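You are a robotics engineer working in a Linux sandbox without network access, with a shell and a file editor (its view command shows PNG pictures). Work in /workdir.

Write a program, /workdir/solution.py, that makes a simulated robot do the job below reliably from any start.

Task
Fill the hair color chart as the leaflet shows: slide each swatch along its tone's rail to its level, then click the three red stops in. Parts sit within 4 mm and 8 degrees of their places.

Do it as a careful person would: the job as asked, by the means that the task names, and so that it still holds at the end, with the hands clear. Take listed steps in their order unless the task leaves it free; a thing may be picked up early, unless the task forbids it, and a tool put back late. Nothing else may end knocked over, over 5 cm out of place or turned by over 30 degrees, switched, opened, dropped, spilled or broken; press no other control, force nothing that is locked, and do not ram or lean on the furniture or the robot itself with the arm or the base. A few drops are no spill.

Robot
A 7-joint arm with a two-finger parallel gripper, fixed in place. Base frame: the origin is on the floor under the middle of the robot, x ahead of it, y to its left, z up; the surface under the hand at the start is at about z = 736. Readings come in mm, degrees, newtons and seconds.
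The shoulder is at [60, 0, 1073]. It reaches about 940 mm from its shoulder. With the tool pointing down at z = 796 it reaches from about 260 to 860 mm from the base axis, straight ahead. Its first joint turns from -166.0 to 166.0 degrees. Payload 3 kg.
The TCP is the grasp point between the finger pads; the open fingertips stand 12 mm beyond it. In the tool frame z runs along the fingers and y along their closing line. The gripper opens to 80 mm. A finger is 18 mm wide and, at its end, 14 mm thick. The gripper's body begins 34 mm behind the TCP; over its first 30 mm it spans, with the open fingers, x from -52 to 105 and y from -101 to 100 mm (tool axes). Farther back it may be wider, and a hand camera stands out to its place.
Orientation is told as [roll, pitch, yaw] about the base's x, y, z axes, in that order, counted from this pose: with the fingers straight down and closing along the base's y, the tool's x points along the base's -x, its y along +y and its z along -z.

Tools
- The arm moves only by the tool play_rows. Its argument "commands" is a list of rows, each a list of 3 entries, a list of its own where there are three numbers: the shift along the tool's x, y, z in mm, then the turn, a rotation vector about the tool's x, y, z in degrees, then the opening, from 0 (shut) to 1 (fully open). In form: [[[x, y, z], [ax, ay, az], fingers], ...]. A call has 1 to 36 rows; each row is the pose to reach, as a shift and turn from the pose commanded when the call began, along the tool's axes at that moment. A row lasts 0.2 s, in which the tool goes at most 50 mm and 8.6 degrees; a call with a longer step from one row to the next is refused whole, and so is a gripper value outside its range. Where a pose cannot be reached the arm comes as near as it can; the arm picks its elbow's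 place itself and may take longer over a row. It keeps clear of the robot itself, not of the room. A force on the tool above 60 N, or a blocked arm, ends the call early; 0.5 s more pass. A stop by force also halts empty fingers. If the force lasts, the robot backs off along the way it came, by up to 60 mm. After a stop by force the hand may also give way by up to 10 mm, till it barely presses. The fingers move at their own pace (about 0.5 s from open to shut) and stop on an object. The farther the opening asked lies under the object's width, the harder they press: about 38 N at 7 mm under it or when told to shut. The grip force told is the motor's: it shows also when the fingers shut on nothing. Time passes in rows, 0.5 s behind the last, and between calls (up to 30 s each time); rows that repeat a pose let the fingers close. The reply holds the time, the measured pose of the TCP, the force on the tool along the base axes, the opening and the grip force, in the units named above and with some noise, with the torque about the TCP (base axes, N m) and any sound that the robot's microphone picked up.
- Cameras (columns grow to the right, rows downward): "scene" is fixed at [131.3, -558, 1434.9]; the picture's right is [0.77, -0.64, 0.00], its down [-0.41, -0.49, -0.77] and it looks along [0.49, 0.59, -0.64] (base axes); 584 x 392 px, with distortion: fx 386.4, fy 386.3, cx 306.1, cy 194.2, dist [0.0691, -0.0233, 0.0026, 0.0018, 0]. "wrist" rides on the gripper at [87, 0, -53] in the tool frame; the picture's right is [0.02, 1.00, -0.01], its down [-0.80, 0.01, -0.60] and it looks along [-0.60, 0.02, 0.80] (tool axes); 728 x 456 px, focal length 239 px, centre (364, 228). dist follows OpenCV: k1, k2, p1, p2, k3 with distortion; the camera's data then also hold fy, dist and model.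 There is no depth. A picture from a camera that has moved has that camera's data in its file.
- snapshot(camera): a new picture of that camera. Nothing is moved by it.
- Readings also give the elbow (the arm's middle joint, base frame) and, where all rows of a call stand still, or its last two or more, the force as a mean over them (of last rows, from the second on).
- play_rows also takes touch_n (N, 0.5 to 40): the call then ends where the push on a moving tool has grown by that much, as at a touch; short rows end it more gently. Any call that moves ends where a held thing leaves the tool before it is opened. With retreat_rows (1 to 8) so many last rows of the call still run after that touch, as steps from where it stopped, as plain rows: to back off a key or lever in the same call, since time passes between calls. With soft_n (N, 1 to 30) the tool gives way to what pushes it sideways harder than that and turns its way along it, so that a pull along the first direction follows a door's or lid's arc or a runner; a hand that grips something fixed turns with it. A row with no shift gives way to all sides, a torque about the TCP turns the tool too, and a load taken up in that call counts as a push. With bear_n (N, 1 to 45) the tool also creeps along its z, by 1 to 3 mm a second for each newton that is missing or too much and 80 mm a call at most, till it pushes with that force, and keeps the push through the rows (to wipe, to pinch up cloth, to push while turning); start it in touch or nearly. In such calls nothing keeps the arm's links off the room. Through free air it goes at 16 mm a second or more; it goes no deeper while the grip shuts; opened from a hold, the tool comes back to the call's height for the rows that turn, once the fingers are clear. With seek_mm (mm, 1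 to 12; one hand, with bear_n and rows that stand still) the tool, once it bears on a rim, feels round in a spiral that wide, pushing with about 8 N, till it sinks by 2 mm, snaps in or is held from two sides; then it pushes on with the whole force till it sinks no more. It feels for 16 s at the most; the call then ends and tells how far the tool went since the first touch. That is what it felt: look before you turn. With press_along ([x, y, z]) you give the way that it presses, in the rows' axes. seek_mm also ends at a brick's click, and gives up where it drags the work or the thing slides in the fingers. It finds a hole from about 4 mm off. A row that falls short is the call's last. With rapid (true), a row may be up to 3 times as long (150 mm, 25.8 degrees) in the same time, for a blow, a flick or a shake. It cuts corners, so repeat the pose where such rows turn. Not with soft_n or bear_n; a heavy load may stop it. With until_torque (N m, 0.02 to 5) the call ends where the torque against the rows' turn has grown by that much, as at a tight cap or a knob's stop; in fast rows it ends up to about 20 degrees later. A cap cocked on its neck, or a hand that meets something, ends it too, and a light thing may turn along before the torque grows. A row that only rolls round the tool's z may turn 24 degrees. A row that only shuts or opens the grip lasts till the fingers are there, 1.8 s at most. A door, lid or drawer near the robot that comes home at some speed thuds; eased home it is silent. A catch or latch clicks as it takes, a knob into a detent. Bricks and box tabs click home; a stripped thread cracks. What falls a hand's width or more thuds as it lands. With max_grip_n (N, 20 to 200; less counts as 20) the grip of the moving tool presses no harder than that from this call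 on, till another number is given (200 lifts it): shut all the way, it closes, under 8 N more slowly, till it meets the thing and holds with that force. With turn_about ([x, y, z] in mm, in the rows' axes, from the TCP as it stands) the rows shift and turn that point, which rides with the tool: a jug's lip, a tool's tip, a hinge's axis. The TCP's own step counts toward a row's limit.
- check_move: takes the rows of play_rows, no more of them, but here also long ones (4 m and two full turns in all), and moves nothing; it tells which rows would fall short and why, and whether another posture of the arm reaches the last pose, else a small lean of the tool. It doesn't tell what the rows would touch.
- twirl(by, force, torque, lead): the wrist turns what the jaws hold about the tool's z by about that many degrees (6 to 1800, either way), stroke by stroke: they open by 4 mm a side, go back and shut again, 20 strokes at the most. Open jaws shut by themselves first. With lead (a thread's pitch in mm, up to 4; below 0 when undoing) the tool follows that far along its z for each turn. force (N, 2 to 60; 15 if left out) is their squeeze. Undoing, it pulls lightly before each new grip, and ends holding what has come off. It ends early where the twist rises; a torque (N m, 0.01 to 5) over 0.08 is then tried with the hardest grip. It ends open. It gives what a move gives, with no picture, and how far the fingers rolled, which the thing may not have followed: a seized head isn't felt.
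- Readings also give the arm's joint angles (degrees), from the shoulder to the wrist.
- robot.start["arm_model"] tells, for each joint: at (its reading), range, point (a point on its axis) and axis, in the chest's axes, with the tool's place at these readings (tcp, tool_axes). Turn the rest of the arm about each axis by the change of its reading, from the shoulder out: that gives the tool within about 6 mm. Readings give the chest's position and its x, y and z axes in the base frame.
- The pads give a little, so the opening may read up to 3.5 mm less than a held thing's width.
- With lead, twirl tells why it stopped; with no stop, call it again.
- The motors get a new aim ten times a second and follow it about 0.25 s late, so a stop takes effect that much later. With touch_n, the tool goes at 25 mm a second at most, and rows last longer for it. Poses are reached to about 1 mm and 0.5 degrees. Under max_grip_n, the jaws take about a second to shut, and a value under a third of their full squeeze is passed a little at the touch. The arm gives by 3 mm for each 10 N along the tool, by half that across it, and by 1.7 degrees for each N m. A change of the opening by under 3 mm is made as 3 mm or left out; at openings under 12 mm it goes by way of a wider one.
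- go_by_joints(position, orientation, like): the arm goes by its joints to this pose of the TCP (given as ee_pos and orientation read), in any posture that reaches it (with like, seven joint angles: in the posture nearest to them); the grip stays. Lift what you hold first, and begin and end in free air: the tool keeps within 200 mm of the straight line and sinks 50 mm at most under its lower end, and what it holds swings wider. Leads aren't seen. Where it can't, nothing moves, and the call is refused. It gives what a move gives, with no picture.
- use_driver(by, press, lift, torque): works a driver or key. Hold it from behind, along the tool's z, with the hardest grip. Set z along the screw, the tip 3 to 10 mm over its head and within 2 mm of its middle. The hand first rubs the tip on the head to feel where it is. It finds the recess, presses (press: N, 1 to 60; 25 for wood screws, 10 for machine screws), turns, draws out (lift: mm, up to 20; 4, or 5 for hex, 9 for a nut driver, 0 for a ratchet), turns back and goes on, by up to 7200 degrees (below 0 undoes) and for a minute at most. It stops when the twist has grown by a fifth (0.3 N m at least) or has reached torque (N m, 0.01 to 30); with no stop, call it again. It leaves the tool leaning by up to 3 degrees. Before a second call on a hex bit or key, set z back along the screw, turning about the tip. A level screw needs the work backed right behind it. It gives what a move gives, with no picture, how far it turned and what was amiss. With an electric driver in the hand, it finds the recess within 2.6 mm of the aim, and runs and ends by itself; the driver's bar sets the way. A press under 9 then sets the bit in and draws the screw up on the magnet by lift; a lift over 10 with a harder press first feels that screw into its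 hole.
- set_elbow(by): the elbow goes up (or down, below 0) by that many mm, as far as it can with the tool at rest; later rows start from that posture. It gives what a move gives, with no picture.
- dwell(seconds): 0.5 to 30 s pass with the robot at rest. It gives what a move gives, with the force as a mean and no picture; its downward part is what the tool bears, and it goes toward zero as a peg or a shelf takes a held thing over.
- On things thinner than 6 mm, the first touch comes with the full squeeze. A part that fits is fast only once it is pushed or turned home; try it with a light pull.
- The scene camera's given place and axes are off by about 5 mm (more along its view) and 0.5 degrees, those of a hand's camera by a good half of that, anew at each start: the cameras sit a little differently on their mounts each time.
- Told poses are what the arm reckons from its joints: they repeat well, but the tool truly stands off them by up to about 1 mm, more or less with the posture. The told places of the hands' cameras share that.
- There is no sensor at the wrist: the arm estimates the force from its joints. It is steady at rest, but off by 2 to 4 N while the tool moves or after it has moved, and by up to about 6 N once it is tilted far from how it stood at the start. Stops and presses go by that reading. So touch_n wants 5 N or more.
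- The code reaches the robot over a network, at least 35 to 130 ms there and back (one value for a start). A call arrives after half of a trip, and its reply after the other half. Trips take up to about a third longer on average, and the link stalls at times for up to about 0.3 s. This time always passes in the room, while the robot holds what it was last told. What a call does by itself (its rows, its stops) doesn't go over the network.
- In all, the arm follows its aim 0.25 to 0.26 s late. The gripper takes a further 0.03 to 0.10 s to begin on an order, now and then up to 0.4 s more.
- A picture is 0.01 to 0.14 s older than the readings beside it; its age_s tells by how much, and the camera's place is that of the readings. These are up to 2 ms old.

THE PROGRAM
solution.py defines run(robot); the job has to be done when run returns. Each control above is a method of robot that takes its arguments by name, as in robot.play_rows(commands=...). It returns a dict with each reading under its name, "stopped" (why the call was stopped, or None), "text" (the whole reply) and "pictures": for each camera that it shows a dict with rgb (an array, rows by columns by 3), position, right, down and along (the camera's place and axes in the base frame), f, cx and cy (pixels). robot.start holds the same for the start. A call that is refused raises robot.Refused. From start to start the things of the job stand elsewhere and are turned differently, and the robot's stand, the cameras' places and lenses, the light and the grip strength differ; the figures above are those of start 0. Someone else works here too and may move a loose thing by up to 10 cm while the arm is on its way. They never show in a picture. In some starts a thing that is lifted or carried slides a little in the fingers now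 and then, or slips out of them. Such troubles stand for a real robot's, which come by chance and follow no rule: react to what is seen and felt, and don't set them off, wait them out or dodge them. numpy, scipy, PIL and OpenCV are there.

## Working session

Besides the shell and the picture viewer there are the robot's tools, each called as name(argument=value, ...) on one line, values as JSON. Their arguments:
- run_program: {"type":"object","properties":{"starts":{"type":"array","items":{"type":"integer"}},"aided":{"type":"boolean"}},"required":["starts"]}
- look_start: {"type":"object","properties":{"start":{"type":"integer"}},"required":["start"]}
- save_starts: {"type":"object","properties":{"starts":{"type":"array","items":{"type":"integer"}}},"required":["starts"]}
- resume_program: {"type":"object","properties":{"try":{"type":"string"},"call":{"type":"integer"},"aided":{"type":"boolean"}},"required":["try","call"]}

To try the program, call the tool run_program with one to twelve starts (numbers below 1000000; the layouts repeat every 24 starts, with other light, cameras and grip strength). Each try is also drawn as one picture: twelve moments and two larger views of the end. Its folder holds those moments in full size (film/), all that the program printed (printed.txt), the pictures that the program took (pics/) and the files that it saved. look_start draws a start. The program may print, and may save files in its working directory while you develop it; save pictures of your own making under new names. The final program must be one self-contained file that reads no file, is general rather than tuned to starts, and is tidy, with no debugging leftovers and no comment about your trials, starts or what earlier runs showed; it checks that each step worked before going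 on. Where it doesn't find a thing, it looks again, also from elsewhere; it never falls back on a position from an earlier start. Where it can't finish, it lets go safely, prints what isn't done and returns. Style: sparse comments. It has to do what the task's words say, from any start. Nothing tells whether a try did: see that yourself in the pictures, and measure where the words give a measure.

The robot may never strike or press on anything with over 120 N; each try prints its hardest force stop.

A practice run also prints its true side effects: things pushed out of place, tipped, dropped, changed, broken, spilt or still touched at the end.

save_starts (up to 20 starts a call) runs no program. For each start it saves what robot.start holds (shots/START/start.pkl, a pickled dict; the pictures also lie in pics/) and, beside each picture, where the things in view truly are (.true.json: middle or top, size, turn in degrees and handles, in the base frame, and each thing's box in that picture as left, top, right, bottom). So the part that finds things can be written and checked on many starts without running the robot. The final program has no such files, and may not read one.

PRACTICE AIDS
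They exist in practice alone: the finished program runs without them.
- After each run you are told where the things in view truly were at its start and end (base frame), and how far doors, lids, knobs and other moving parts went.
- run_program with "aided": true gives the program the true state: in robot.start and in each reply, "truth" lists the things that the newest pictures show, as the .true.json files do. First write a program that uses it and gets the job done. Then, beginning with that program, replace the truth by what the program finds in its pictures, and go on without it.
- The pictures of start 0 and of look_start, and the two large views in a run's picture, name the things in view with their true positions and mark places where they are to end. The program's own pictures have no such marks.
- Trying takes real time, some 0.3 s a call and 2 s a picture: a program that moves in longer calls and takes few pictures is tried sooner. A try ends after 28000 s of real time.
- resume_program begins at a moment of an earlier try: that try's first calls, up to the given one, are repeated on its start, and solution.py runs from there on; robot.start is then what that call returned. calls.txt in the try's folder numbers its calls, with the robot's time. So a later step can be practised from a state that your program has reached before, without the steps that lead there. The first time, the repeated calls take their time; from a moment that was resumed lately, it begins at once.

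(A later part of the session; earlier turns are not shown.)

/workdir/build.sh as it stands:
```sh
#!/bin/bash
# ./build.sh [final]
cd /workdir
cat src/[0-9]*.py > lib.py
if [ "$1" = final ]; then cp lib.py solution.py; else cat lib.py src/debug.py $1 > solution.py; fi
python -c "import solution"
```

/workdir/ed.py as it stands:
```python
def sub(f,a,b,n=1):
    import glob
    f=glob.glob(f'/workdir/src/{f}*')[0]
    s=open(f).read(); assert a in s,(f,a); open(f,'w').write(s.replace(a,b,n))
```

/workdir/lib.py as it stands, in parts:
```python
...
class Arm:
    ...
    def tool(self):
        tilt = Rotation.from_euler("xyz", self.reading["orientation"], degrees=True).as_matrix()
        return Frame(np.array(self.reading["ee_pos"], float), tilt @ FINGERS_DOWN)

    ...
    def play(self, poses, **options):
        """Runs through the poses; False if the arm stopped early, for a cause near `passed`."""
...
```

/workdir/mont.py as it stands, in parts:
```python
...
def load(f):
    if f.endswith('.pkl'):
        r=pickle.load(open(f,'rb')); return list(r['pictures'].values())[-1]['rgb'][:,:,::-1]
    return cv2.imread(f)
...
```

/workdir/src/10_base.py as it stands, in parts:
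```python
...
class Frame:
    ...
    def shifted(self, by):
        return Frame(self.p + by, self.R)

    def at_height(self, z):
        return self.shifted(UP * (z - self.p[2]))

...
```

View /workdir/runs/020_start114/film.png

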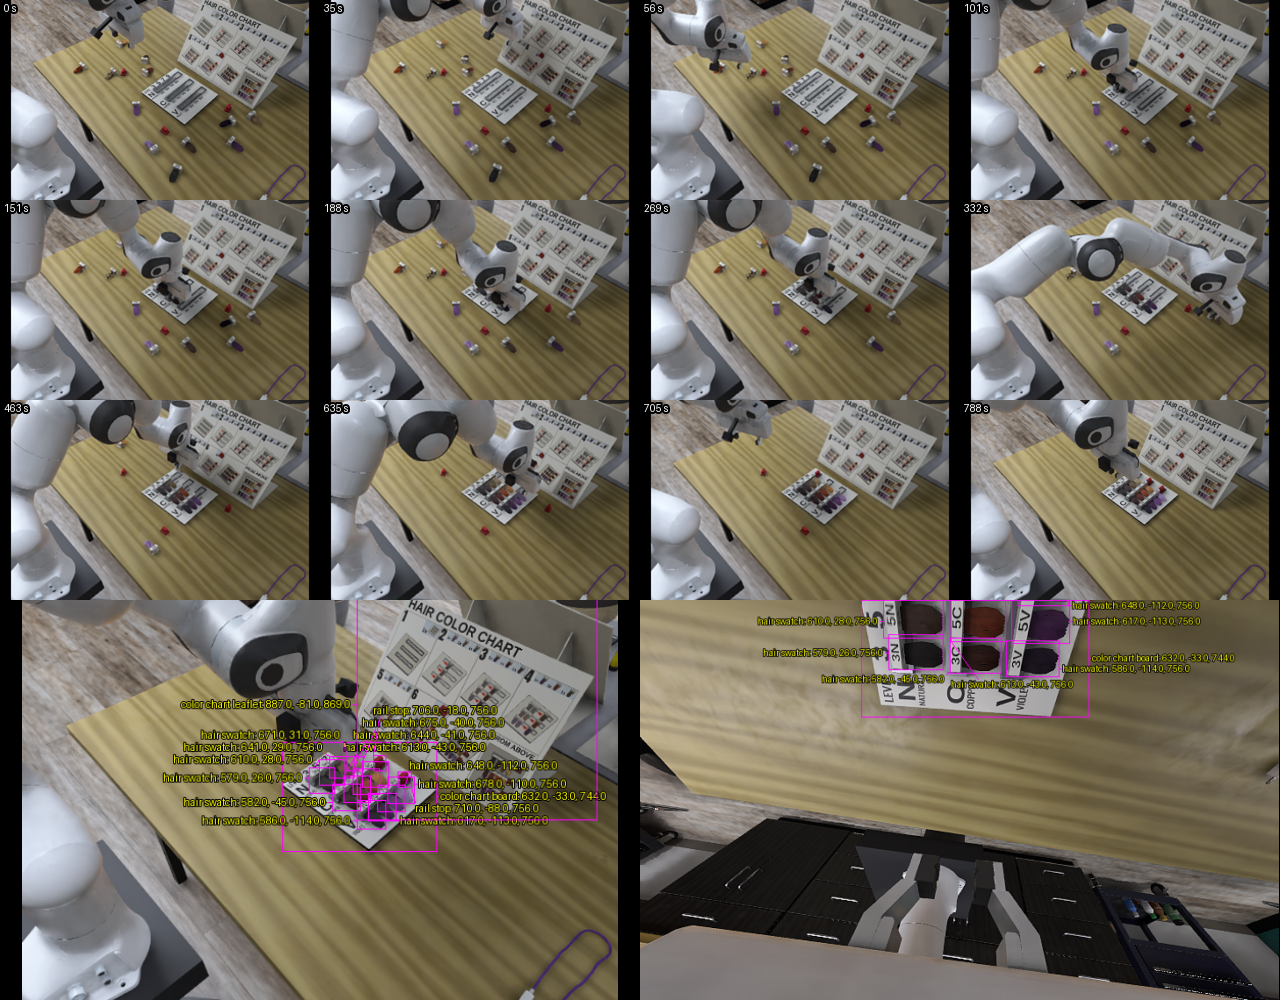

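```bash
cd /workdir; ./lg 020_107 323 339 | cut -c1-150; echo; ./lg 020_107 453 469 | cut -c1-150; echo; ./lg 020_118 186 202 | cut -c1-150
```

```text
 323 play 2 [ 0. 0. -30.] -> [621.8,480.6,788.6] [0.1,-0.1,151.9] F [-0.6,1.0,-2.3] w 8.6 t 502.3 q [18,61,32,74,-34,54,-95]
 323 > lower_into_pocket N
 324 play 26 [ 96.4 414.5 -24.3] -> [511.0,69.0,813.1] [0.1,0.0,3.4] F [-0.2,-0.9,-1.7] w 8.6 t 508.1 q [0,16,7,145,-6,19,9]
 325 snap wrist
 325 < board_is_in_place True
 326 play 4 [-1.9 0.5 12.2] -> [513.2,70.3,800.6] [0.1,0.0,3.4] F [0.4,-1.1,-2.1] w 8.6 t 509.7 q [1,18,7,144,-6,18,10]
 327 play 2 [ 0.4 -0.7 0.7] -> [512.8,69.0,800.8] [0.1,0.0,3.4] F [0.6,-0.7,-2.2] w 8.6 t 510.7 q [1,18,7,144,-6,18,10]
 328 play 4 [ 0. -0. 18.9] 8 -> [512.5,69.3,781.5] [0.1,0.1,3.5] F [-0.2,-1.0,-2.1] w 8.6 t 512.1 q [2,21,6,144,-7,15,11]
 329 play 8 [ 0. -0. 16.] 6 -> [513.2,70.0,774.1] [0.1,0.0,3.5] F [0.2,0.4,-2.2] w 8.6 STOP 7: touch t 514.1 q [2,23,5,143,-8,14,11]
 330 play 5 [ 0. -0. 8.2] 6 -> [513.1,69.9,774.1] [0.1,0.0,3.4] F [-0.7,0.2,-0.9] w 8.6 STOP 3: touch t 515.3 q [2,23,5,143,-8,14,11]
 331 play 3 [ 1.2 0. -5. ] -> [512.2,69.2,778.9] [0.1,0.0,3.5] F [-0.5,0.5,-2.3] w 8.6 t 516.5 q [2,22,6,144,-8,15,11]
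 332 play 7 [ 0. -0. 13.2] 6 -> [512.0,69.1,774.2] [0.1,0.0,3.5] F [-0.3,0.5,0.4] w 8.6 STOP 5: touch t 518.2 q [2,22,5,144,-8,14,11]
 333 play 3 [-2.4 0. -5. ] -> [514.4,69.1,778.2] [0.1,0.0,3.4] F [0.6,0.5,-1.2] w 8.6 t 519.5 q [2,22,6,143,-8,15,11]
 334 play 7 [ 0. -0. 13.3] 6 -> [514.4,69.7,773.9] [0.1,0.0,3.5] F [0.2,1.4,-0.4] w 8.6 STOP 5: touch t 521.2 q [2,23,5,143,-8,14,11]
 335 play 3 [ 3.6 -0. -5. ] -> [511.4,69.1,779.3] [0.1,-0.1,3.5] F [2.9,1.5,-0.7] w 8.6 t 522.4 q [2,22,6,144,-8,15,11]
 336 play 7 [ 0. -0. 13.] 6 -> [512.2,69.5,774.3] [0.2,-0.2,3.5] F [4.7,1.5,-0.5] w 8.6 STOP 5: touch t 524.1 q [2,22,5,144,-8,14,11]
 337 play 3 [-4.8 0. -5. ] -> [515.4,69.1,779.1] [0.1,0.1,3.5] F [1.3,-0.3,-3.1] w 8.6 t 525.3 q [2,22,6,143,-7,15,10]
 338 play 7 [ 0. -0. 13.4] 6 -> [515.6,69.7,774.0] [0.1,0.0,3.5] F [0.8,-0.7,-2.0] w 8.6 STOP 5: touch t 527.0 q [2,23,5,143,-8,14,11]
 338 ! lower_into_pocket it doesn't go into the pocket
 338 ! advance it doesn't go into the pocket
 338 > recover
 338 > put_down F[622.8 480.7 757.8]y-28
 339 play 27 [-132.8 404.1 -15.4] -> [622.6,481.3,789.5] [0.1,0.1,151.9] F [-0.6,-0.9,-0.9] w 8.6 t 533.0 q [18,61,32,74,-35,55,-95]

 453 play 2 [ 0. 0. -30.] -> [690.6,-18.0,786.5] [0.1,0.1,-77.0] F [0.3,-1.3,-0.2] w 10.9 t 698.5 q [8,39,-10,108,12,34,68]
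 453 > lower_into_pocket N
 454 play 15 [ 125.8 -153.5 -28. ] -> [512.9,71.0,814.1] [-0.1,0.0,3.3] F [1.1,-0.5,-1.2] w 10.5 t 702.3 q [4,16,5,145,-4,20,9]
 455 snap wrist
 455 < board_is_in_place True
 456 play 4 [ 0.1 -1.4 16.9] -> [512.9,69.2,797.6] [-0.1,0.0,3.8] F [0.4,-0.6,-1.2] w 10.5 t 703.9 q [4,18,4,144,-5,17,8]
 457 play 2 [-0. 0.4 1.4] -> [512.6,69.1,796.1] [-0.1,-0.1,3.8] F [1.0,-0.5,-1.1] w 10.5 t 704.9 q [4,19,4,144,-5,17,8]
 458 play 4 [ 0. 0. 17.9] 8 -> [512.7,69.0,777.8] [-0.1,0.0,3.8] F [0.5,-1.3,-1.3] w 10.5 t 706.3 q [4,22,4,144,-6,14,9]
 459 play 8 [ 0. 0. 16.] 6 -> [512.8,69.5,776.3] [-0.1,0.0,3.8] F [0.2,-0.6,-1.7] w 10.5 STOP 3: touch t 707.6 q [4,22,3,144,-6,14,9]
 460 play 8 [ 0. 0. 14.1] 6 -> [512.7,69.5,776.1] [-0.1,0.0,3.7] F [0.9,-0.4,-1.5] w 10.5 STOP 3: touch t 708.8 q [4,22,3,144,-6,14,9]
 461 play 3 [ 1.2 -0. -5. ] -> [511.9,68.8,781.2] [-0.1,0.0,3.7] F [1.3,0.0,-2.9] w 10.5 t 710.0 q [4,21,4,144,-5,15,9]
 462 play 10 [ 0. 0. 18.9] 6 -> [511.5,69.6,771.7] [-0.1,0.0,3.7] F [-0.2,-0.7,-0.8] w 10.5 STOP 7: touch t 712.0 q [4,23,3,144,-6,14,9]
 463 play 3 [-2.4 -0. -5. ] -> [513.0,69.3,776.8] [-0.1,0.1,3.7] F [-2.5,-2.0,0.4] w 10.5 t 713.2 q [4,22,4,143,-6,15,9]
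 464 play 8 [ 0. 0. 14.5] 6 -> [513.5,69.7,777.0] [-0.1,0.0,3.7] F [-0.8,-2.7,-1.0] w 10.5 STOP 3: touch t 714.4 q [4,22,3,143,-6,15,9]
 465 play 3 [ 3.6 0. -5. ] -> [511.0,69.1,781.6] [-0.1,-0.1,3.8] F [1.0,-1.6,-1.2] w 10.5 t 715.6 q [4,21,4,144,-5,15,9]
 466 play 10 [ 0. 0. 19.8] 6 -> [511.2,69.6,771.5] [-0.1,0.0,3.7] F [0.4,-0.6,-1.3] w 10.5 STOP 7: touch t 717.7 q [4,23,3,144,-6,14,9]
 467 play 3 [-4.8 -0. -5. ] -> [513.2,69.3,776.8] [-0.1,0.3,3.7] F [-5.1,-0.6,-0.4] w 10.5 t 718.9 q [4,22,4,143,-5,15,9]
 468 play 8 [ 0. 0. 14.3] 6 -> [514.2,68.8,776.6] [-0.2,0.3,3.7] F [-1.5,-0.3,-2.6] w 10.5 STOP 3: touch t 720.1 q [4,22,3,143,-5,15,9]
 468 ! lower_into_pocket it doesn't go into the pocket
 468 ! advance it doesn't go into the pocket
 468 > recover
 468 > put_down F[691. -17.9 757.8]y103
 469 play 16 [-170.2 -98.2 -9.1] -> [691.0,-18.6,785.6] [0.2,0.2,-76.7] F [0.5,-0.5,-0.3] w 10.5 t 723.9 q [9,40,-10,108,12,34,67]

 186 play 2 [ 0. 0. -30.] -> [115.4,389.0,799.6] [0.0,0.3,89.9] F [0.5,-0.6,0.9] w 7.8 t 278.3 q [119,15,-30,155,30,15,-30]
 186 > lower_into_pocket C
 187 play 25 [ -59.4 -414.5 -25.2] -> [530.2,446.4,824.8] [0.0,0.3,144.7] F [0.0,0.2,-3.3] w 7.8 t 283.9 q [68,40,-26,104,25,42,-116]
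 188 snap wrist
 188 < board_is_in_place True
 189 play 4 [ 0.1 0.1 13.7] -> [530.1,446.7,811.2] [0.2,0.1,145.1] F [0.4,-1.0,-1.8] w 7.8 t 285.3 q [67,42,-25,103,25,41,-117]
 190 play 2 [0.4 0.3 1.1] -> [530.3,445.8,810.1] [0.2,0.1,145.1] F [0.4,-0.3,-2.7] w 7.8 t 286.3 q [67,42,-25,103,25,41,-117]
 191 play 4 [-0. -0. 18.] 8 -> [530.8,446.0,791.6] [0.2,0.1,145.1] F [-1.7,-0.5,-1.6] w 7.8 t 287.7 q [66,44,-24,102,26,39,-118]
 192 play 8 [-0. -0. 16.] 6 -> [531.0,446.3,784.6] [0.2,0.1,145.1] F [0.4,0.1,-0.4] w 7.8 STOP 7: touch t 289.6 q [65,45,-23,102,26,39,-118]
 193 play 5 [-0. -0. 8.5] 6 -> [531.3,446.7,784.6] [0.2,0.1,145.1] F [-0.8,0.1,-0.7] w 7.8 STOP 3: touch t 290.8 q [65,45,-23,102,26,39,-117]
 194 play 3 [ 1.2 0. -5. ] -> [531.3,445.5,789.9] [0.2,0.1,145.1] F [-0.6,-0.8,-0.9] w 7.8 t 292.0 q [65,44,-23,102,25,39,-117]
 195 play 7 [-0. -0. 13.5] 6 -> [531.8,446.0,784.8] [0.2,0.1,145.1] F [-1.0,-0.7,1.0] w 7.8 STOP 6: touch t 293.7 q [65,44,-23,102,25,39,-117]
 196 play 3 [-2.4 0. -5. ] -> [529.7,446.8,789.7] [0.2,0.1,145.1] F [-0.2,1.0,-0.6] w 7.8 t 294.8 q [65,44,-23,102,25,39,-117]
 197 play 7 [-0. -0. 13.7] 6 -> [529.8,447.2,784.6] [0.2,0.0,145.1] F [-1.3,0.1,0.2] w 7.8 STOP 6: touch t 296.6 q [65,44,-22,102,25,39,-117]
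 198 play 3 [ 3.6 0. -5. ] -> [532.3,445.2,790.3] [0.2,0.0,145.1] F [-0.1,0.0,0.2] w 7.8 t 297.7 q [64,44,-23,102,25,39,-117]
 199 play 7 [-0. -0. 13.5] 6 -> [531.4,445.2,784.8] [0.3,-0.1,145.1] F [-2.0,1.8,2.3] w 7.8 STOP 5: touch t 299.4 q [64,44,-22,102,25,39,-117]
 200 play 3 [-4.8 0. -5. ] -> [528.5,447.5,789.4] [0.2,0.1,145.1] F [-1.2,-1.3,-1.6] w 7.8 t 300.5 q [65,44,-22,102,24,39,-116]
 201 play 7 [-0. -0. 13.7] 6 -> [529.1,447.8,784.6] [0.2,0.0,145.1] F [-0.6,-0.7,-1.2] w 7.8 STOP 6: touch t 302.2 q [64,44,-22,102,24,38,-116]
 201 ! lower_into_pocket it doesn't go into the pocket
 201 ! advance it doesn't go into the pocket
 201 > recover
 201 > put_down F[115.4 389.3 768.1]y-90
 202 play 26 [-305. 284.3 -14.2] -> [116.0,389.0,798.9] [0.2,-0.1,90.0] F [-1.3,-0.7,-1.2] w 7.8 t 308.0 q [116,14,-28,155,30,14,-30]
```

```bash
cd /workdir && cat > pk.py <<'E'
import re,sys,glob,numpy as np
def parse(l):
    m=re.match(r'\s*(\d+)\s+play (\d+) \[(.*?)\] (\S*) -> (\[.*?\]) (\[.*?\]) F (\[.*?\]) w (\S+) (\S*)',l)
    return m and dict(c=int(m[1]),d=np.array(m[3].split(),float),touch=m[4],p=np.array(eval(m[5])),o=eval(m[6]),F=eval(m[7]),heard=m[9])
for d in sorted(glob.glob(f'runs/{sys.argv[1]}_*')):
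    L=open(d+'/log.txt').read().split('\n'); out=[]
    for i,l in enumerate(L):
        if '> take' in l: kind=l.split('<')[1].split()[0]
        if '> lower_into_pocket' in l:
            seq=[];home=None;prev=None
            for m in L[i+1:]:
                if '> push_home' in m or '! lower' in m: break
                r=parse(m)
                if r and r['touch']=='8': home=r['p'][2]-11
                if r and r['touch']=='6': seq.append(f"{r['p'][2]-home:.1f}")
            if seq: out.append((f"{l[:4].strip()}:{kind if kind!='stop' else 's'+l[-1]}=" if len(seq)>1 else '')+'/'.join(seq))
    print(d[5:],' '.join(out))
E
python pk.py 020; python pk.py 018
```

```text
020_start107 -0.7 0.4 0.3 -1.0 -0.7 -0.2 2.6 -0.3 0.3 323:9N=3.6/3.6/3.7/3.4/3.8/3.5 0.6 0.0 0.1 453:sN=9.5/9.3/4.9/10.2/4.7/9.8 0.8 510:sC=4.7/4.4/0.1 1.3
020_start108 -0.9 0.1 0.6 1.1 -1.5 0.5 -0.3 1.1 1.0 0.1 -0.1 1.5 1.0 1.6 1.0
020_start109 0.8 0.0 0.5 0.2 -0.1 -0.5 0.0 0.9 1.1 -0.5 0.6 0.4 1.0 1.2 1.9
020_start110 0.5 -0.4 -0.6 0.0 0.4 0.7 -0.4 -0.5 0.1 -0.4 0.5 -1.1 1.7 0.6 0.9
020_start111 0.6 -1.0 -0.7 0.8 0.1 -0.7 0.2 0.5 373:7V=3.6/3.5/3.4/3.4/3.5/3.3 402:7V=4.1/4.1/4.0/4.2/4.0/3.9 0.4 0.4 0.0 1.5 0.5 2.0 2.9
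020_start112 -0.8 0.9 0.4 0.3 0.3 0.4 -0.2 -0.2 -0.3 -0.3 0.2 0.5 1.0 2.3 0.4
020_start113 1.2 -0.4 0.4 0.3 1.0 1.0 0.1 -0.6 0.0 0.3 -0.9 1.2 0.2 1.3 1.8
020_start114 0.2 -0.6 0.4 -0.9 0.9 0.6 -0.5 0.3 -0.5 0.8 0.6 348:9V=4.6/4.6/4.7/4.9/9.6/4.7 -0.2 1.7 1.5 0.7
020_start118 0.9 0.7 -0.2 0.1 186:5C=4.0/4.0/4.2/4.0/4.2/4.0 0.3 -0.4 0.1 0.5 0.0 -1.0 -0.4 0.2 452:sN=3.9/3.9/3.9/5.6/7.1/6.4 503:sN=3.8/2.4 1.3 -0.6
020_start119 -0.4 0.6 -0.8 -0.5 -0.3 0.2 0.5 -0.1 2.1 0.2 0.6 0.6 1.1 1.4 3.8
018_start0 -0.2 -0.2 0.2 0.6 -0.1 -1.0 0.7 -1.1 -0.1 -0.1 -0.6 -0.4 1.0 428:sC=3.2/1.6 452:sV=3.1/1.3
018_start10 -1.0 -0.4 -0.2 0.2 -0.4 -0.4 0.0 -0.5 -0.6 -0.8 -0.2 1.2 436:sN=3.7/-0.3 0.7 0.2
018_start19 0.4 -0.8 1.0 -0.3 0.7 0.6 -0.4 -0.2 -1.1 -0.4 0.3 -0.2 477:sN=3.8/3.7 1.8 2.1 1.5
018_start2 -0.3 0.2 -0.4 -0.8 0.4 0.0 -0.2 -0.5 0.5 -0.1 0.4 -0.3 1.4 0.6 0.2
018_start4 -0.5 1.0 0.2 -0.8 0.2 0.4 0.0 -0.2 -0.5 -0.4 -0.9 0.1 1.1 1.1 500:sV=5.0/0.6
018_start5 -0.6 0.0 0.0 0.1 0.4 -0.6 -0.3 -0.1 0.5 0.9 0.0 1.7 1.4 431:sC=3.2/1.5 2.1
018_start7 0.5 -0.6 0.6 0.7 0.5 0.1 0.6 0.2 -0.3 0.5 -0.7 -1.0 1.4 1.9 437:sV=6.4/6.2 2.5
018_start8 0.0 0.2 1.6 0.7 -0.3 1.0 0.0 -0.1 0.6 -0.7 0.0 2.0 441:sN=4.3/1.9 2.2 1.0
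```

```bash
cd /workdir; grep -n -A24 'def lower_into_pocket' src/70_job.py; ./lg 020_111 365 380 | cut -c1-150; echo; ./lg 020_111 394 409 | cut -c1-150; echo; ./lg 020_111 423 438 | cut -c1-150
```

```text
172:    def lower_into_pocket(self, tone):
173-        arm, bench = self.arm, self.bench
174-        bench.travel((bench.seat(POCKET_X, tone) @ self.grasp.hold).at_height(bench.top + 56))
175-        self.check_grip()
176-        if not bench.board_is_in_place(arm.look()):
177-            bench.follow_board()
178-        home = bench.seat(POCKET_X, tone) @ self.grasp.hold
179-        arm.sounds.clear()
180-        bench.travel(home.shifted(30 * UP))
181-        arm.fly([home.shifted(29 * UP)])
182-        arm.feel(arm.aim.at_height(home.p[2] + 11), 8)
183-        centred = arm.aim
184-        for shift in (0, 0, 1.2, -1.2, 2.4, -2.4):
185-            if shift:
186-                raised = arm.aim.at_height(arm.tool.p[2] + 5)
187-                arm.play([raised] + [centred.shifted(shift * bench.board.R[:, 0]).at_height(raised.p[2])] * 2)
188-            self.check_grip()
189-            arm.feel(arm.aim.at_height(home.p[2] - 5), 6, 2)
190-            if arm.tool.p[2] < home.p[2] + 2.8 or self.snapped():
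191-                return self.check_grip()
192-        raise Blocked("it doesn't go into the pocket")
193-
194-    def slide(self, seat):
195-        arm, along = self.arm, seat.R[:, 0]
196-        arm.move(arm.aim.at_height(arm.tool.p[2] + 0.3))
 365 play 11 [-269.5 105.8 -7.9] -> [520.7,456.5,831.9] [0.1,0.0,155.0] F [0.9,-0.8,0.7] w 80.0 t 616.2 q [42,36,2,104,-2,40,-109]
 366 snap wrist
 366 < recognize <7V [566.5 428.3 764.7] -25 s=0.92>
 367 play 5 [39.8 -2.2 18.9] -> [557.8,440.9,813.4] [0.1,-0.1,155.0] F [1.8,-1.6,0.4] w 80.0 t 618.0 q [41,40,1,100,-1,40,-113]
 368 snap wrist
 368 < recognize <7V [565.7 428.7 764.7] -25 s=0.89>
 368 > advance <7V [566.5 428.3 764.7] -25 s=0.92> V
 368 > take <7V [566.5 428.3 764.7] -25 s=0.92> G([0. 0. 1.7] yaw-180 lean0 w12 o27 c0 land rest)
 369 play 4 [13.2 7.6 26.7] -> [566.5,428.8,786.9] [0.1,-0.1,155.0] F [1.5,-0.1,2.1] w 26.4 t 619.6 q [39,43,1,99,-1,38,-114]
 370 play 2 [0.2 0.4 0.2] -> [566.5,428.8,786.8] [0.1,-0.1,155.0] F [1.6,0.0,2.1] w 26.4 t 620.6 q [39,43,1,99,-1,38,-114]
 371 play 6 [ 0.2 0.4 20.4] 8 -> [566.7,427.7,765.9] [0.1,-0.1,155.0] F [0.8,-1.3,2.7] w 26.4 t 622.4 q [39,46,1,98,-2,36,-114]
 372 play 5 [0. 0. 0.] -> [566.7,427.7,766.0] [0.1,-0.1,154.5] F [0.4,-1.0,2.8] w 7.6 t 624.2 q [39,46,1,98,-2,36,-113]
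 372 > lift
 373 play 2 [ 0. 0. -30.] -> [566.7,427.7,795.7] [0.2,-0.1,154.5] F [1.0,-0.2,0.6] w 7.6 t 625.2 q [39,42,2,100,-2,39,-113]
 373 > lower_into_pocket V
 374 play 20 [160.6 270.3 -24.3] -> [596.4,115.2,820.0] [-0.1,0.0,98.1] F [-0.5,-0.5,0.7] w 7.6 t 629.9 q [25,25,-12,127,11,29,-94]
 375 snap wrist
 375 < board_is_in_place True
 376 play 4 [-0.1 -0.1 12.2] -> [596.6,115.3,807.5] [-0.1,0.0,98.1] F [0.4,-0.7,0.7] w 7.6 t 631.4 q [25,27,-12,127,12,27,-94]
 377 play 2 [-0.1 0.1 0.7] -> [596.6,115.4,807.6] [-0.1,0.0,97.6] F [0.3,-0.6,1.2] w 7.6 t 632.4 q [25,27,-12,127,12,27,-94]
 378 play 4 [-0. 0. 18.8] 8 -> [596.8,115.5,788.8] [-0.1,0.0,97.6] F [1.1,0.0,0.9] w 7.6 t 633.8 q [24,30,-11,126,12,25,-94]
 379 play 8 [-0. 0. 16.] 6 -> [596.6,115.0,781.4] [-0.1,0.0,97.6] F [0.6,-0.8,2.0] w 7.6 STOP 6: touch t 635.7 q [25,31,-12,126,14,25,-95]
 380 play 5 [-0. 0. 8.6] 6 -> [597.2,115.1,781.3] [-0.1,0.0,97.6] F [0.7,-0.6,1.4] w 7.6 STOP 3: touch t 637.0 q [25,31,-11,126,14,25,-95]

 394 play 5 [-53.6 -7.4 -32.7] -> [520.8,458.1,832.3] [0.0,0.2,154.9] F [2.3,-1.2,0.2] w 79.6 t 661.7 q [41,36,4,104,-4,40,-108]
 395 snap wrist
 395 < recognize <7V [566.4 428.7 764.7] -26 s=0.92>
 396 play 5 [39.3 -1.7 19.3] -> [557.5,442.6,813.2] [0.0,0.1,154.9] F [3.2,-0.6,2.0] w 79.6 t 663.5 q [38,40,4,100,-4,40,-111]
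 397 snap wrist
 397 < recognize <7V [565.8 428.8 764.7] -26 s=0.91>
 397 > advance <7V [566.4 428.7 764.7] -26 s=0.92> V
 397 > take <7V [566.4 428.7 764.7] -26 s=0.92> G([0. 0. 1.7] yaw-180 lean0 w12 o27 c0 land rest)
 398 play 4 [14. 8.8 26.5] -> [566.4,428.8,786.7] [-0.1,0.2,154.1] F [1.5,-1.5,-1.2] w 27.6 t 665.1 q [38,43,2,100,-3,38,-112]
 399 play 2 [ 0. 0.1 -0. ] -> [566.3,428.8,786.8] [-0.1,0.2,154.1] F [1.5,-1.5,-1.2] w 27.6 t 666.1 q [38,43,2,100,-3,37,-112]
 400 play 6 [ 0.1 0. 20.4] 8 -> [566.3,428.4,766.1] [0.0,-0.3,154.1] F [1.8,-0.3,0.0] w 27.6 t 667.9 q [38,46,3,98,-3,36,-112]
 401 play 5 [0. 0. 0.] -> [566.2,428.4,766.1] [0.0,-0.3,154.1] F [1.6,-0.3,-0.1] w 7.6 t 669.7 q [38,46,3,98,-3,36,-112]
 401 > lift
 402 play 2 [ 0. -0. -30.] -> [566.2,428.5,796.2] [0.0,-0.3,154.1] F [1.1,-1.2,1.2] w 7.6 t 670.7 q [37,42,3,100,-3,38,-112]
 402 > lower_into_pocket V
 403 play 20 [163.8 268.8 -24.3] -> [596.4,115.3,819.9] [0.1,-0.2,97.8] F [1.3,-0.5,0.7] w 7.6 t 675.5 q [24,25,-12,127,10,29,-93]
 404 snap wrist
 404 < board_is_in_place True
 405 play 4 [-0. -0.1 12.1] -> [596.5,115.4,808.0] [0.1,-0.2,97.9] F [1.2,-0.9,-0.6] w 7.6 t 677.0 q [24,27,-11,127,11,28,-94]
 406 play 2 [ 0.1 -0. 1.2] -> [596.5,115.3,806.7] [0.1,-0.2,97.9] F [0.8,-1.0,-0.8] w 7.6 t 678.0 q [24,27,-11,127,11,27,-94]
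 407 play 4 [ 0. -0. 17.9] 8 -> [596.7,115.1,788.5] [0.1,-0.2,97.9] F [0.7,0.5,0.1] w 7.6 t 679.5 q [23,30,-10,126,12,25,-94]
 408 play 8 [ 0. -0. 16.] 6 -> [597.1,115.6,781.6] [0.1,-0.2,97.9] F [0.3,-0.2,0.9] w 7.6 STOP 6: touch t 681.3 q [23,30,-9,126,12,25,-94]
 409 play 5 [ 0. -0. 8.8] 6 -> [597.3,115.7,781.6] [0.1,-0.2,97.9] F [-0.3,0.4,1.0] w 7.6 STOP 3: touch t 682.6 q [23,30,-9,126,12,25,-94]

 423 play 5 [-53.6 -7.5 -32.4] -> [521.5,459.1,832.0] [0.2,0.0,154.0] F [1.8,-0.4,0.7] w 79.6 t 706.9 q [40,36,6,104,-5,40,-106]
 424 snap wrist
 424 < recognize <7V [566.7 429. 764.7] -27 s=0.92>
 425 play 5 [38.9 -1.5 19. ] -> [557.1,443.4,813.0] [0.2,0.0,154.0] F [0.7,-1.2,-0.7] w 79.6 t 708.6 q [37,41,5,99,-5,40,-109]
 426 snap wrist
 426 < recognize <7V [566.3 429.4 764.7] -27 s=0.89>
 426 > advance <7V [566.7 429. 764.7] -27 s=0.92> V
 426 > take <7V [566.7 429. 764.7] -27 s=0.92> G([0. 0. 1.7] yaw-180 lean0 w12 o27 c0 land rest)
 427 play 4 [14.9 8.7 26.3] -> [566.9,429.2,787.0] [0.2,0.0,153.5] F [2.4,-0.3,-0.4] w 27.2 t 710.1 q [37,43,4,99,-4,38,-111]
 428 play 2 [-0.1 0.3 0.3] -> [566.9,429.6,787.1] [-0.2,0.0,153.2] F [2.0,-0.6,0.1] w 27.2 t 711.2 q [37,43,4,99,-4,38,-110]
 429 play 6 [ 0. 0.6 20.7] 8 -> [566.5,428.7,765.8] [-0.2,0.0,153.2] F [1.9,0.0,-0.6] w 27.2 t 713.0 q [37,46,4,99,-4,36,-110]
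 430 play 5 [0. 0. 0.] -> [566.5,428.7,765.8] [-0.2,0.0,153.2] F [1.9,0.1,-0.6] w 7.6 t 714.8 q [37,46,4,99,-4,36,-110]
 430 > lift
 431 play 2 [ 0. 0. -30.] -> [565.7,428.4,796.0] [-0.1,0.0,153.2] F [1.9,0.7,-0.5] w 7.6 t 715.8 q [36,42,4,100,-4,38,-110]
 431 > lower_into_pocket V
 432 play 20 [168.2 266.5 -24.3] -> [596.5,114.4,819.9] [-0.1,-0.1,97.9] F [2.0,-0.8,1.7] w 7.6 t 720.4 q [22,25,-10,127,9,28,-92]
 433 snap wrist
 433 < board_is_in_place True
 434 play 4 [-0.9 -0.1 12.1] -> [596.5,115.2,808.1] [-0.1,-0.1,97.9] F [4.2,0.5,0.8] w 7.6 t 722.0 q [22,26,-9,127,9,27,-92]
 435 play 2 [-0.1 -0. 1.3] -> [596.5,115.1,806.9] [-0.1,-0.1,97.9] F [4.1,0.1,1.3] w 7.6 t 723.0 q [22,27,-9,127,9,27,-92]
 436 play 4 [ 0. 0. 18.1] 8 -> [596.4,115.2,787.9] [-0.1,-0.1,97.9] F [2.1,-0.5,0.5] w 7.6 t 724.4 q [21,29,-8,126,10,25,-93]
 437 play 8 [ 0. 0. 16.] 6 -> [596.5,116.2,777.3] [-0.1,-0.1,97.9] F [2.9,-0.2,1.0] w 7.6 STOP 8: touch t 726.7 q [21,31,-8,126,10,24,-93]
 437 > push_home V
 437 > slide F[588. 176.8 776.1]y-82
 438 play 1 [-0. -0. -0.3] -> [596.3,116.1,777.3] [-0.1,-0.1,97.9] F [2.5,-0.3,0.4] w 7.6 t 727.5 q [21,31,-8,126,10,24,-93]
```

```bash
cd /workdir && python - <<'E'
s=open('pk.py').read()
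s=s.replace("out=[]\n","out=[]\n    import pickle; st=pickle.load(open(d+'/state.pkl','rb')); sc=st['scale']; bz=st['board'][0][2]\n")
s=s.replace("home=r['p'][2]-11","home=bz+26*sc+12+(-18*sc+3 if kind=='stop' else -13.5*sc+2.5)")
open('pk.py','w').write(s)
E
python pk.py 020; python pk.py 018
```

```text
020_start107 -0.4 0.1 0.1 -0.5 -0.6 -0.1 2.1 0.3 -0.0 323:9N=3.2/3.2/3.3/3.0/3.4/3.1 0.4 -0.0 -0.4 453:sN=9.1/8.9/4.5/9.8/4.3/9.4 0.5 510:sC=5.2/4.9/0.6 1.7
020_start108 -0.3 0.3 1.1 0.4 -1.0 0.3 -0.0 0.1 0.2 -0.0 -0.0 0.3 0.8 1.5 0.7
020_start109 -0.0 0.2 0.1 0.1 0.1 0.1 -0.3 -0.0 0.7 -0.2 0.1 -0.1 0.8 0.9 1.4
020_start110 0.7 -0.1 -0.2 0.2 0.2 -0.1 -0.5 -0.3 0.6 -0.1 0.0 -0.5 1.6 1.5 0.8
020_start111 0.7 -0.8 -0.6 0.2 -0.2 -0.5 0.4 0.2 373:7V=3.6/3.5/3.4/3.4/3.5/3.3 402:7V=3.8/3.8/3.7/3.9/3.7/3.6 -0.5 -0.4 -0.4 1.9 1.1 2.0 2.7
020_start112 -0.4 0.2 -0.4 0.4 0.5 0.2 -0.2 -0.2 -0.5 0.0 -0.3 -0.4 0.3 2.5 0.1
020_start113 0.6 -0.0 0.4 -0.1 0.5 0.5 -0.3 -0.6 0.2 -0.1 -0.5 0.3 0.7 1.6 1.7
020_start114 0.1 -0.1 0.1 -0.6 0.8 0.8 0.3 0.6 -0.7 0.4 0.4 348:9V=4.1/4.1/4.2/4.4/9.1/4.2 -0.2 1.4 1.2 1.2
020_start118 1.6 0.9 -0.3 0.2 186:5C=3.5/3.5/3.7/3.5/3.7/3.5 0.1 -0.7 -0.2 -0.1 0.4 -0.2 -0.3 -0.0 452:sN=3.2/3.2/3.2/4.9/6.4/5.7 503:sN=4.4/3.0 1.3 -0.3
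020_start119 0.2 0.4 -0.5 0.2 -0.5 0.1 0.3 0.1 1.6 0.4 0.8 0.3 0.8 1.4 3.6
018_start0 0.0 0.2 0.0 0.4 0.4 -1.0 1.0 -0.5 0.1 0.0 -0.3 -0.3 1.1 428:sC=2.8/1.2 452:sV=3.5/1.7
018_start10 -0.7 -0.1 0.1 -0.1 -0.1 0.1 -0.1 -0.2 -0.0 -0.6 0.1 0.9 436:sN=3.8/-0.2 0.2 0.4
018_start19 -0.0 -0.4 0.6 0.2 0.3 -0.3 0.1 0.2 -0.2 -0.7 0.1 -0.2 477:sN=3.8/3.7 1.4 1.6 1.7
018_start2 -0.2 0.4 -0.4 -0.4 0.1 -0.2 -0.5 0.0 0.1 0.5 0.2 -0.7 0.9 0.9 0.2
018_start4 -0.1 0.8 0.5 -0.7 -0.0 0.3 -0.1 0.6 -0.4 -0.4 -0.5 0.1 0.9 1.4 500:sV=5.4/1.0
018_start5 0.0 0.0 0.6 -0.1 0.3 0.1 -0.3 -0.5 0.5 0.6 0.3 1.9 1.1 431:sC=3.5/1.8 1.4
018_start7 -0.1 -0.6 0.7 0.2 0.1 -0.2 -0.0 -0.4 -0.1 0.3 -0.5 -0.3 1.5 1.2 437:sV=6.3/6.1 2.6
018_start8 -0.0 -0.1 2.1 -0.1 -0.2 1.1 -0.0 -0.4 -0.3 -0.4 -0.3 1.7 441:sN=4.9/2.5 1.6 1.2
```

```bash
cd /workdir && ./lg 020_119 468 479 | cut -c1-150; echo; ./lg 020_118 505 522 | cut -c1-150; echo; grep -n 'lower_into' runs/020_start107/log.txt | sed -n 7p
```

```text
 468 play 26 [-170.9 398.1 -30.2] -> [558.6,8.2,827.1] [0.0,0.0,83.7] F [1.5,0.1,-1.5] w 12.1 t 694.5 q [-18,19,17,137,-13,25,-74]
 469 snap wrist
 469 < board_is_in_place False
 469 > follow_board
 470 play 12 [-131.5 -71.8 -92.2] -> [643.9,131.1,919.4] [0.1,0.0,83.8] F [-0.1,-0.5,-1.7] w 12.1 t 697.6 q [-8,21,22,116,-11,45,-64]
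 471 snap wrist
 472 play 12 [130.5 71.5 110. ] -> [559.3,9.2,809.2] [0.0,0.0,83.8] F [-0.2,-0.5,0.2] w 12.1 t 700.7 q [-17,22,16,137,-15,23,-72]
 473 play 2 [0.2 0.6 0.7] -> [558.3,9.1,808.3] [0.0,0.0,83.8] F [-0.2,0.0,0.5] w 12.1 t 701.6 q [-17,22,16,137,-15,23,-72]
 474 play 4 [ 0. -0. 17.8] 8 -> [558.1,8.9,790.3] [0.0,0.0,83.8] F [-0.2,0.2,-0.3] w 12.1 t 703.0 q [-16,24,14,136,-16,21,-71]
 475 play 8 [ 0. -0. 16.] 6 -> [558.6,9.1,783.1] [0.1,0.3,83.7] F [2.0,1.8,-1.9] w 12.1 snap STOP 5: touch t 704.6 q [-15,26,13,136,-17,20,-70]
 475 > push_home V
 475 > press
 476 play 1 [-0. -0.3 0. ] -> [558.6,9.1,783.1] [0.1,0.3,83.7] F [1.0,1.5,-2.2] w 12.1 t 705.3 q [-15,26,13,136,-17,20,-70]
 476 > let_go F[558.7 9.1 783.7]y-96
 477 play 5 [0. 0. 0.] -> [558.6,9.0,784.0] [0.1,0.3,84.2] F [0.1,1.1,0.8] w 22.0 t 706.9 q [-15,25,14,136,-17,20,-71]
 478 play 2 [ 0. 0. -30.] -> [558.3,9.1,814.1] [0.1,0.3,84.2] F [0.7,0.6,1.0] w 22.0 t 707.9 q [-17,21,16,137,-15,24,-73]
 478 < push_home True
 478 < advance True
 478 > withdraw
 478 > recover
 479 play 7 [ 9.8 78.2 -166.9] -> [479.5,7.6,980.7] [0.1,0.2,84.2] F [-0.9,0.9,-0.5] w 22.0 t 709.8 q [-19,-15,21,149,7,46,-89]

 505 snap wrist
 505 < board_is_in_place True
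 506 play 4 [-0.4 -0.1 17.9] -> [572.9,507.0,806.8] [0.0,-0.2,144.8] F [-0.9,0.2,0.3] w 11.1 t 760.3 q [53,51,-11,82,11,48,-106]
 507 play 2 [-0. -0. 0.8] -> [572.7,506.9,805.7] [0.0,-0.2,144.8] F [-0.1,0.2,-0.5] w 11.1 t 761.2 q [53,51,-11,82,11,48,-106]
 508 play 4 [ 0. 0. 17.7] 8 -> [572.7,506.9,788.6] [0.0,-0.2,144.8] F [-1.2,-1.0,0.2] w 11.1 t 762.6 q [53,52,-10,82,12,47,-106]
 509 play 8 [ 0. 0. 16.] 6 -> [573.0,506.9,781.4] [0.0,-0.2,144.8] F [-2.6,-2.1,0.6] w 11.1 STOP 6: touch t 764.3 q [53,53,-10,81,11,46,-106]
 510 play 5 [0. 0. 9.4] 6 -> [572.8,507.4,780.0] [0.0,-0.1,144.8] F [-3.1,0.0,-3.3] w 11.1 snap STOP 3: touch t 765.5 q [53,54,-10,82,11,46,-106]
 510 > push_home N
 510 > press
 511 play 1 [-0.2 -0.5 0. ] -> [572.8,507.4,780.0] [0.0,-0.1,144.8] F [-3.6,-0.5,-3.8] w 11.1 t 766.3 q [52,54,-10,82,11,46,-106]
 511 > let_go F[572.9 507. 780.4]y-35
 512 play 5 [0. 0. 0.] -> [573.0,507.5,780.5] [0.0,-0.1,144.8] F [-0.9,-0.4,0.0] w 22.2 t 768.0 q [52,54,-10,81,11,46,-106]
 513 play 2 [ -0. -0. -30.] -> [572.5,507.1,811.1] [0.0,-0.1,144.8] F [-0.4,-0.9,-0.6] w 22.2 t 769.0 q [53,50,-10,83,10,48,-106]
 513 < push_home True
 513 < advance True
 513 > fit stop C
 513 > find stop C
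 513 > examine <stop [516.1 131.9 768.1] -4 s=0.00> F[516.1 131.9 764.8]y-4
 514 play 13 [120.5 379.6 -30.4] -> [453.4,127.3,841.3] [0.0,0.1,175.8] F [-1.8,1.0,0.1] w 79.5 t 772.1 q [32,6,-13,154,4,20,-161]
 515 snap wrist
 515 < recognize <stop [516.2 131.6 768.1] -4 s=0.98>
 516 play 5 [40.3 -3.6 16.4] -> [494.4,127.8,824.8] [0.0,0.1,175.8] F [-2.3,-1.5,-1.1] w 79.5 t 773.8 q [29,13,-12,146,8,21,-165]
 517 snap wrist
 517 < recognize <stop [516.2 131.9 768.1] -4 s=0.98>
 517 > advance <stop [516.2 131.6 768.1] -4 s=0.98> C
 517 > take <stop [516.2 131.6 768.1] -4 s=0.98> G([ 0. 0. -3.3] yaw-180 lean0 w13 o28 c0 land rest)
 518 play 4 [21.4 -5.4 34.7] -> [516.1,131.8,790.5] [0.0,0.1,175.8] F [-1.7,-1.0,-1.1] w 27.3 t 775.7 q [29,22,-10,141,12,18,-169]
 519 play 2 [0.1 0.2 0.4] -> [515.9,131.9,790.5] [0.0,0.1,175.8] F [-1.7,-1.0,-1.1] w 27.3 t 776.6 q [29,22,-10,141,12,18,-169]
 520 play 7 [ 0.3 0.3 25.7] 8 -> [515.9,131.5,764.7] [0.0,0.1,175.8] F [0.9,-0.1,-0.7] w 27.3 t 778.6 q [27,26,-8,140,14,15,-170]
 521 play 5 [0. 0. 0.] -> [515.9,131.6,764.7] [0.0,0.1,175.8] F [0.9,0.0,-0.6] w 11.1 t 780.4 q [27,26,-8,140,14,15,-170]
 521 > lift
 522 play 2 [ 0. 0. -30.] -> [516.0,131.4,795.0] [0.0,0.1,175.8] F [-1.0,0.7,-0.3] w 11.1 t 781.3 q [28,21,-10,141,11,19,-168]
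 522 > lower_into_pocket C

449: 225 > lower_into_pocket N
```

```bash
cd /workdir && python - <<'E'
from ed import sub
sub('70','''        for shift in (0, 0, 1.2, -1.2, 2.4, -2.4):
            if shift:
                raised = arm.aim.at_height(arm.tool.p[2] + 5)
                arm.play([raised] + [centred.shifted(shift * bench.board.R[:, 0]).at_height(raised.p[2])] * 2)
''','''        for x, y in [(0, 0), *itertools.product((0, -1.3, 1.3), (0, -1, 1))]:
            if x or y:
                raised = arm.aim.at_height(arm.tool.p[2] + 4)
                arm.play([raised] + [centred.shifted(bench.board.R @ [x, y, 0]).at_height(raised.p[2])] * 2)
''')
E
./build.sh; sed -n 172,194p src/70_job.py
```

```text
    def lower_into_pocket(self, tone):
        arm, bench = self.arm, self.bench
        bench.travel((bench.seat(POCKET_X, tone) @ self.grasp.hold).at_height(bench.top + 56))
        self.check_grip()
        if not bench.board_is_in_place(arm.look()):
            bench.follow_board()
        home = bench.seat(POCKET_X, tone) @ self.grasp.hold
        arm.sounds.clear()
        bench.travel(home.shifted(30 * UP))
        arm.fly([home.shifted(29 * UP)])
        arm.feel(arm.aim.at_height(home.p[2] + 11), 8)
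        centred = arm.aim
        for x, y in [(0, 0), *itertools.product((0, -1.3, 1.3), (0, -1, 1))]:
            if x or y:
                raised = arm.aim.at_height(arm.tool.p[2] + 4)
                arm.play([raised] + [centred.shifted(bench.board.R @ [x, y, 0]).at_height(raised.p[2])] * 2)
            self.check_grip()
            arm.feel(arm.aim.at_height(home.p[2] - 5), 6, 2)
            if arm.tool.p[2] < home.p[2] + 2.8 or self.snapped():
                return self.check_grip()
        raise Blocked("it doesn't go into the pocket")

    def slide(self, seat):
```

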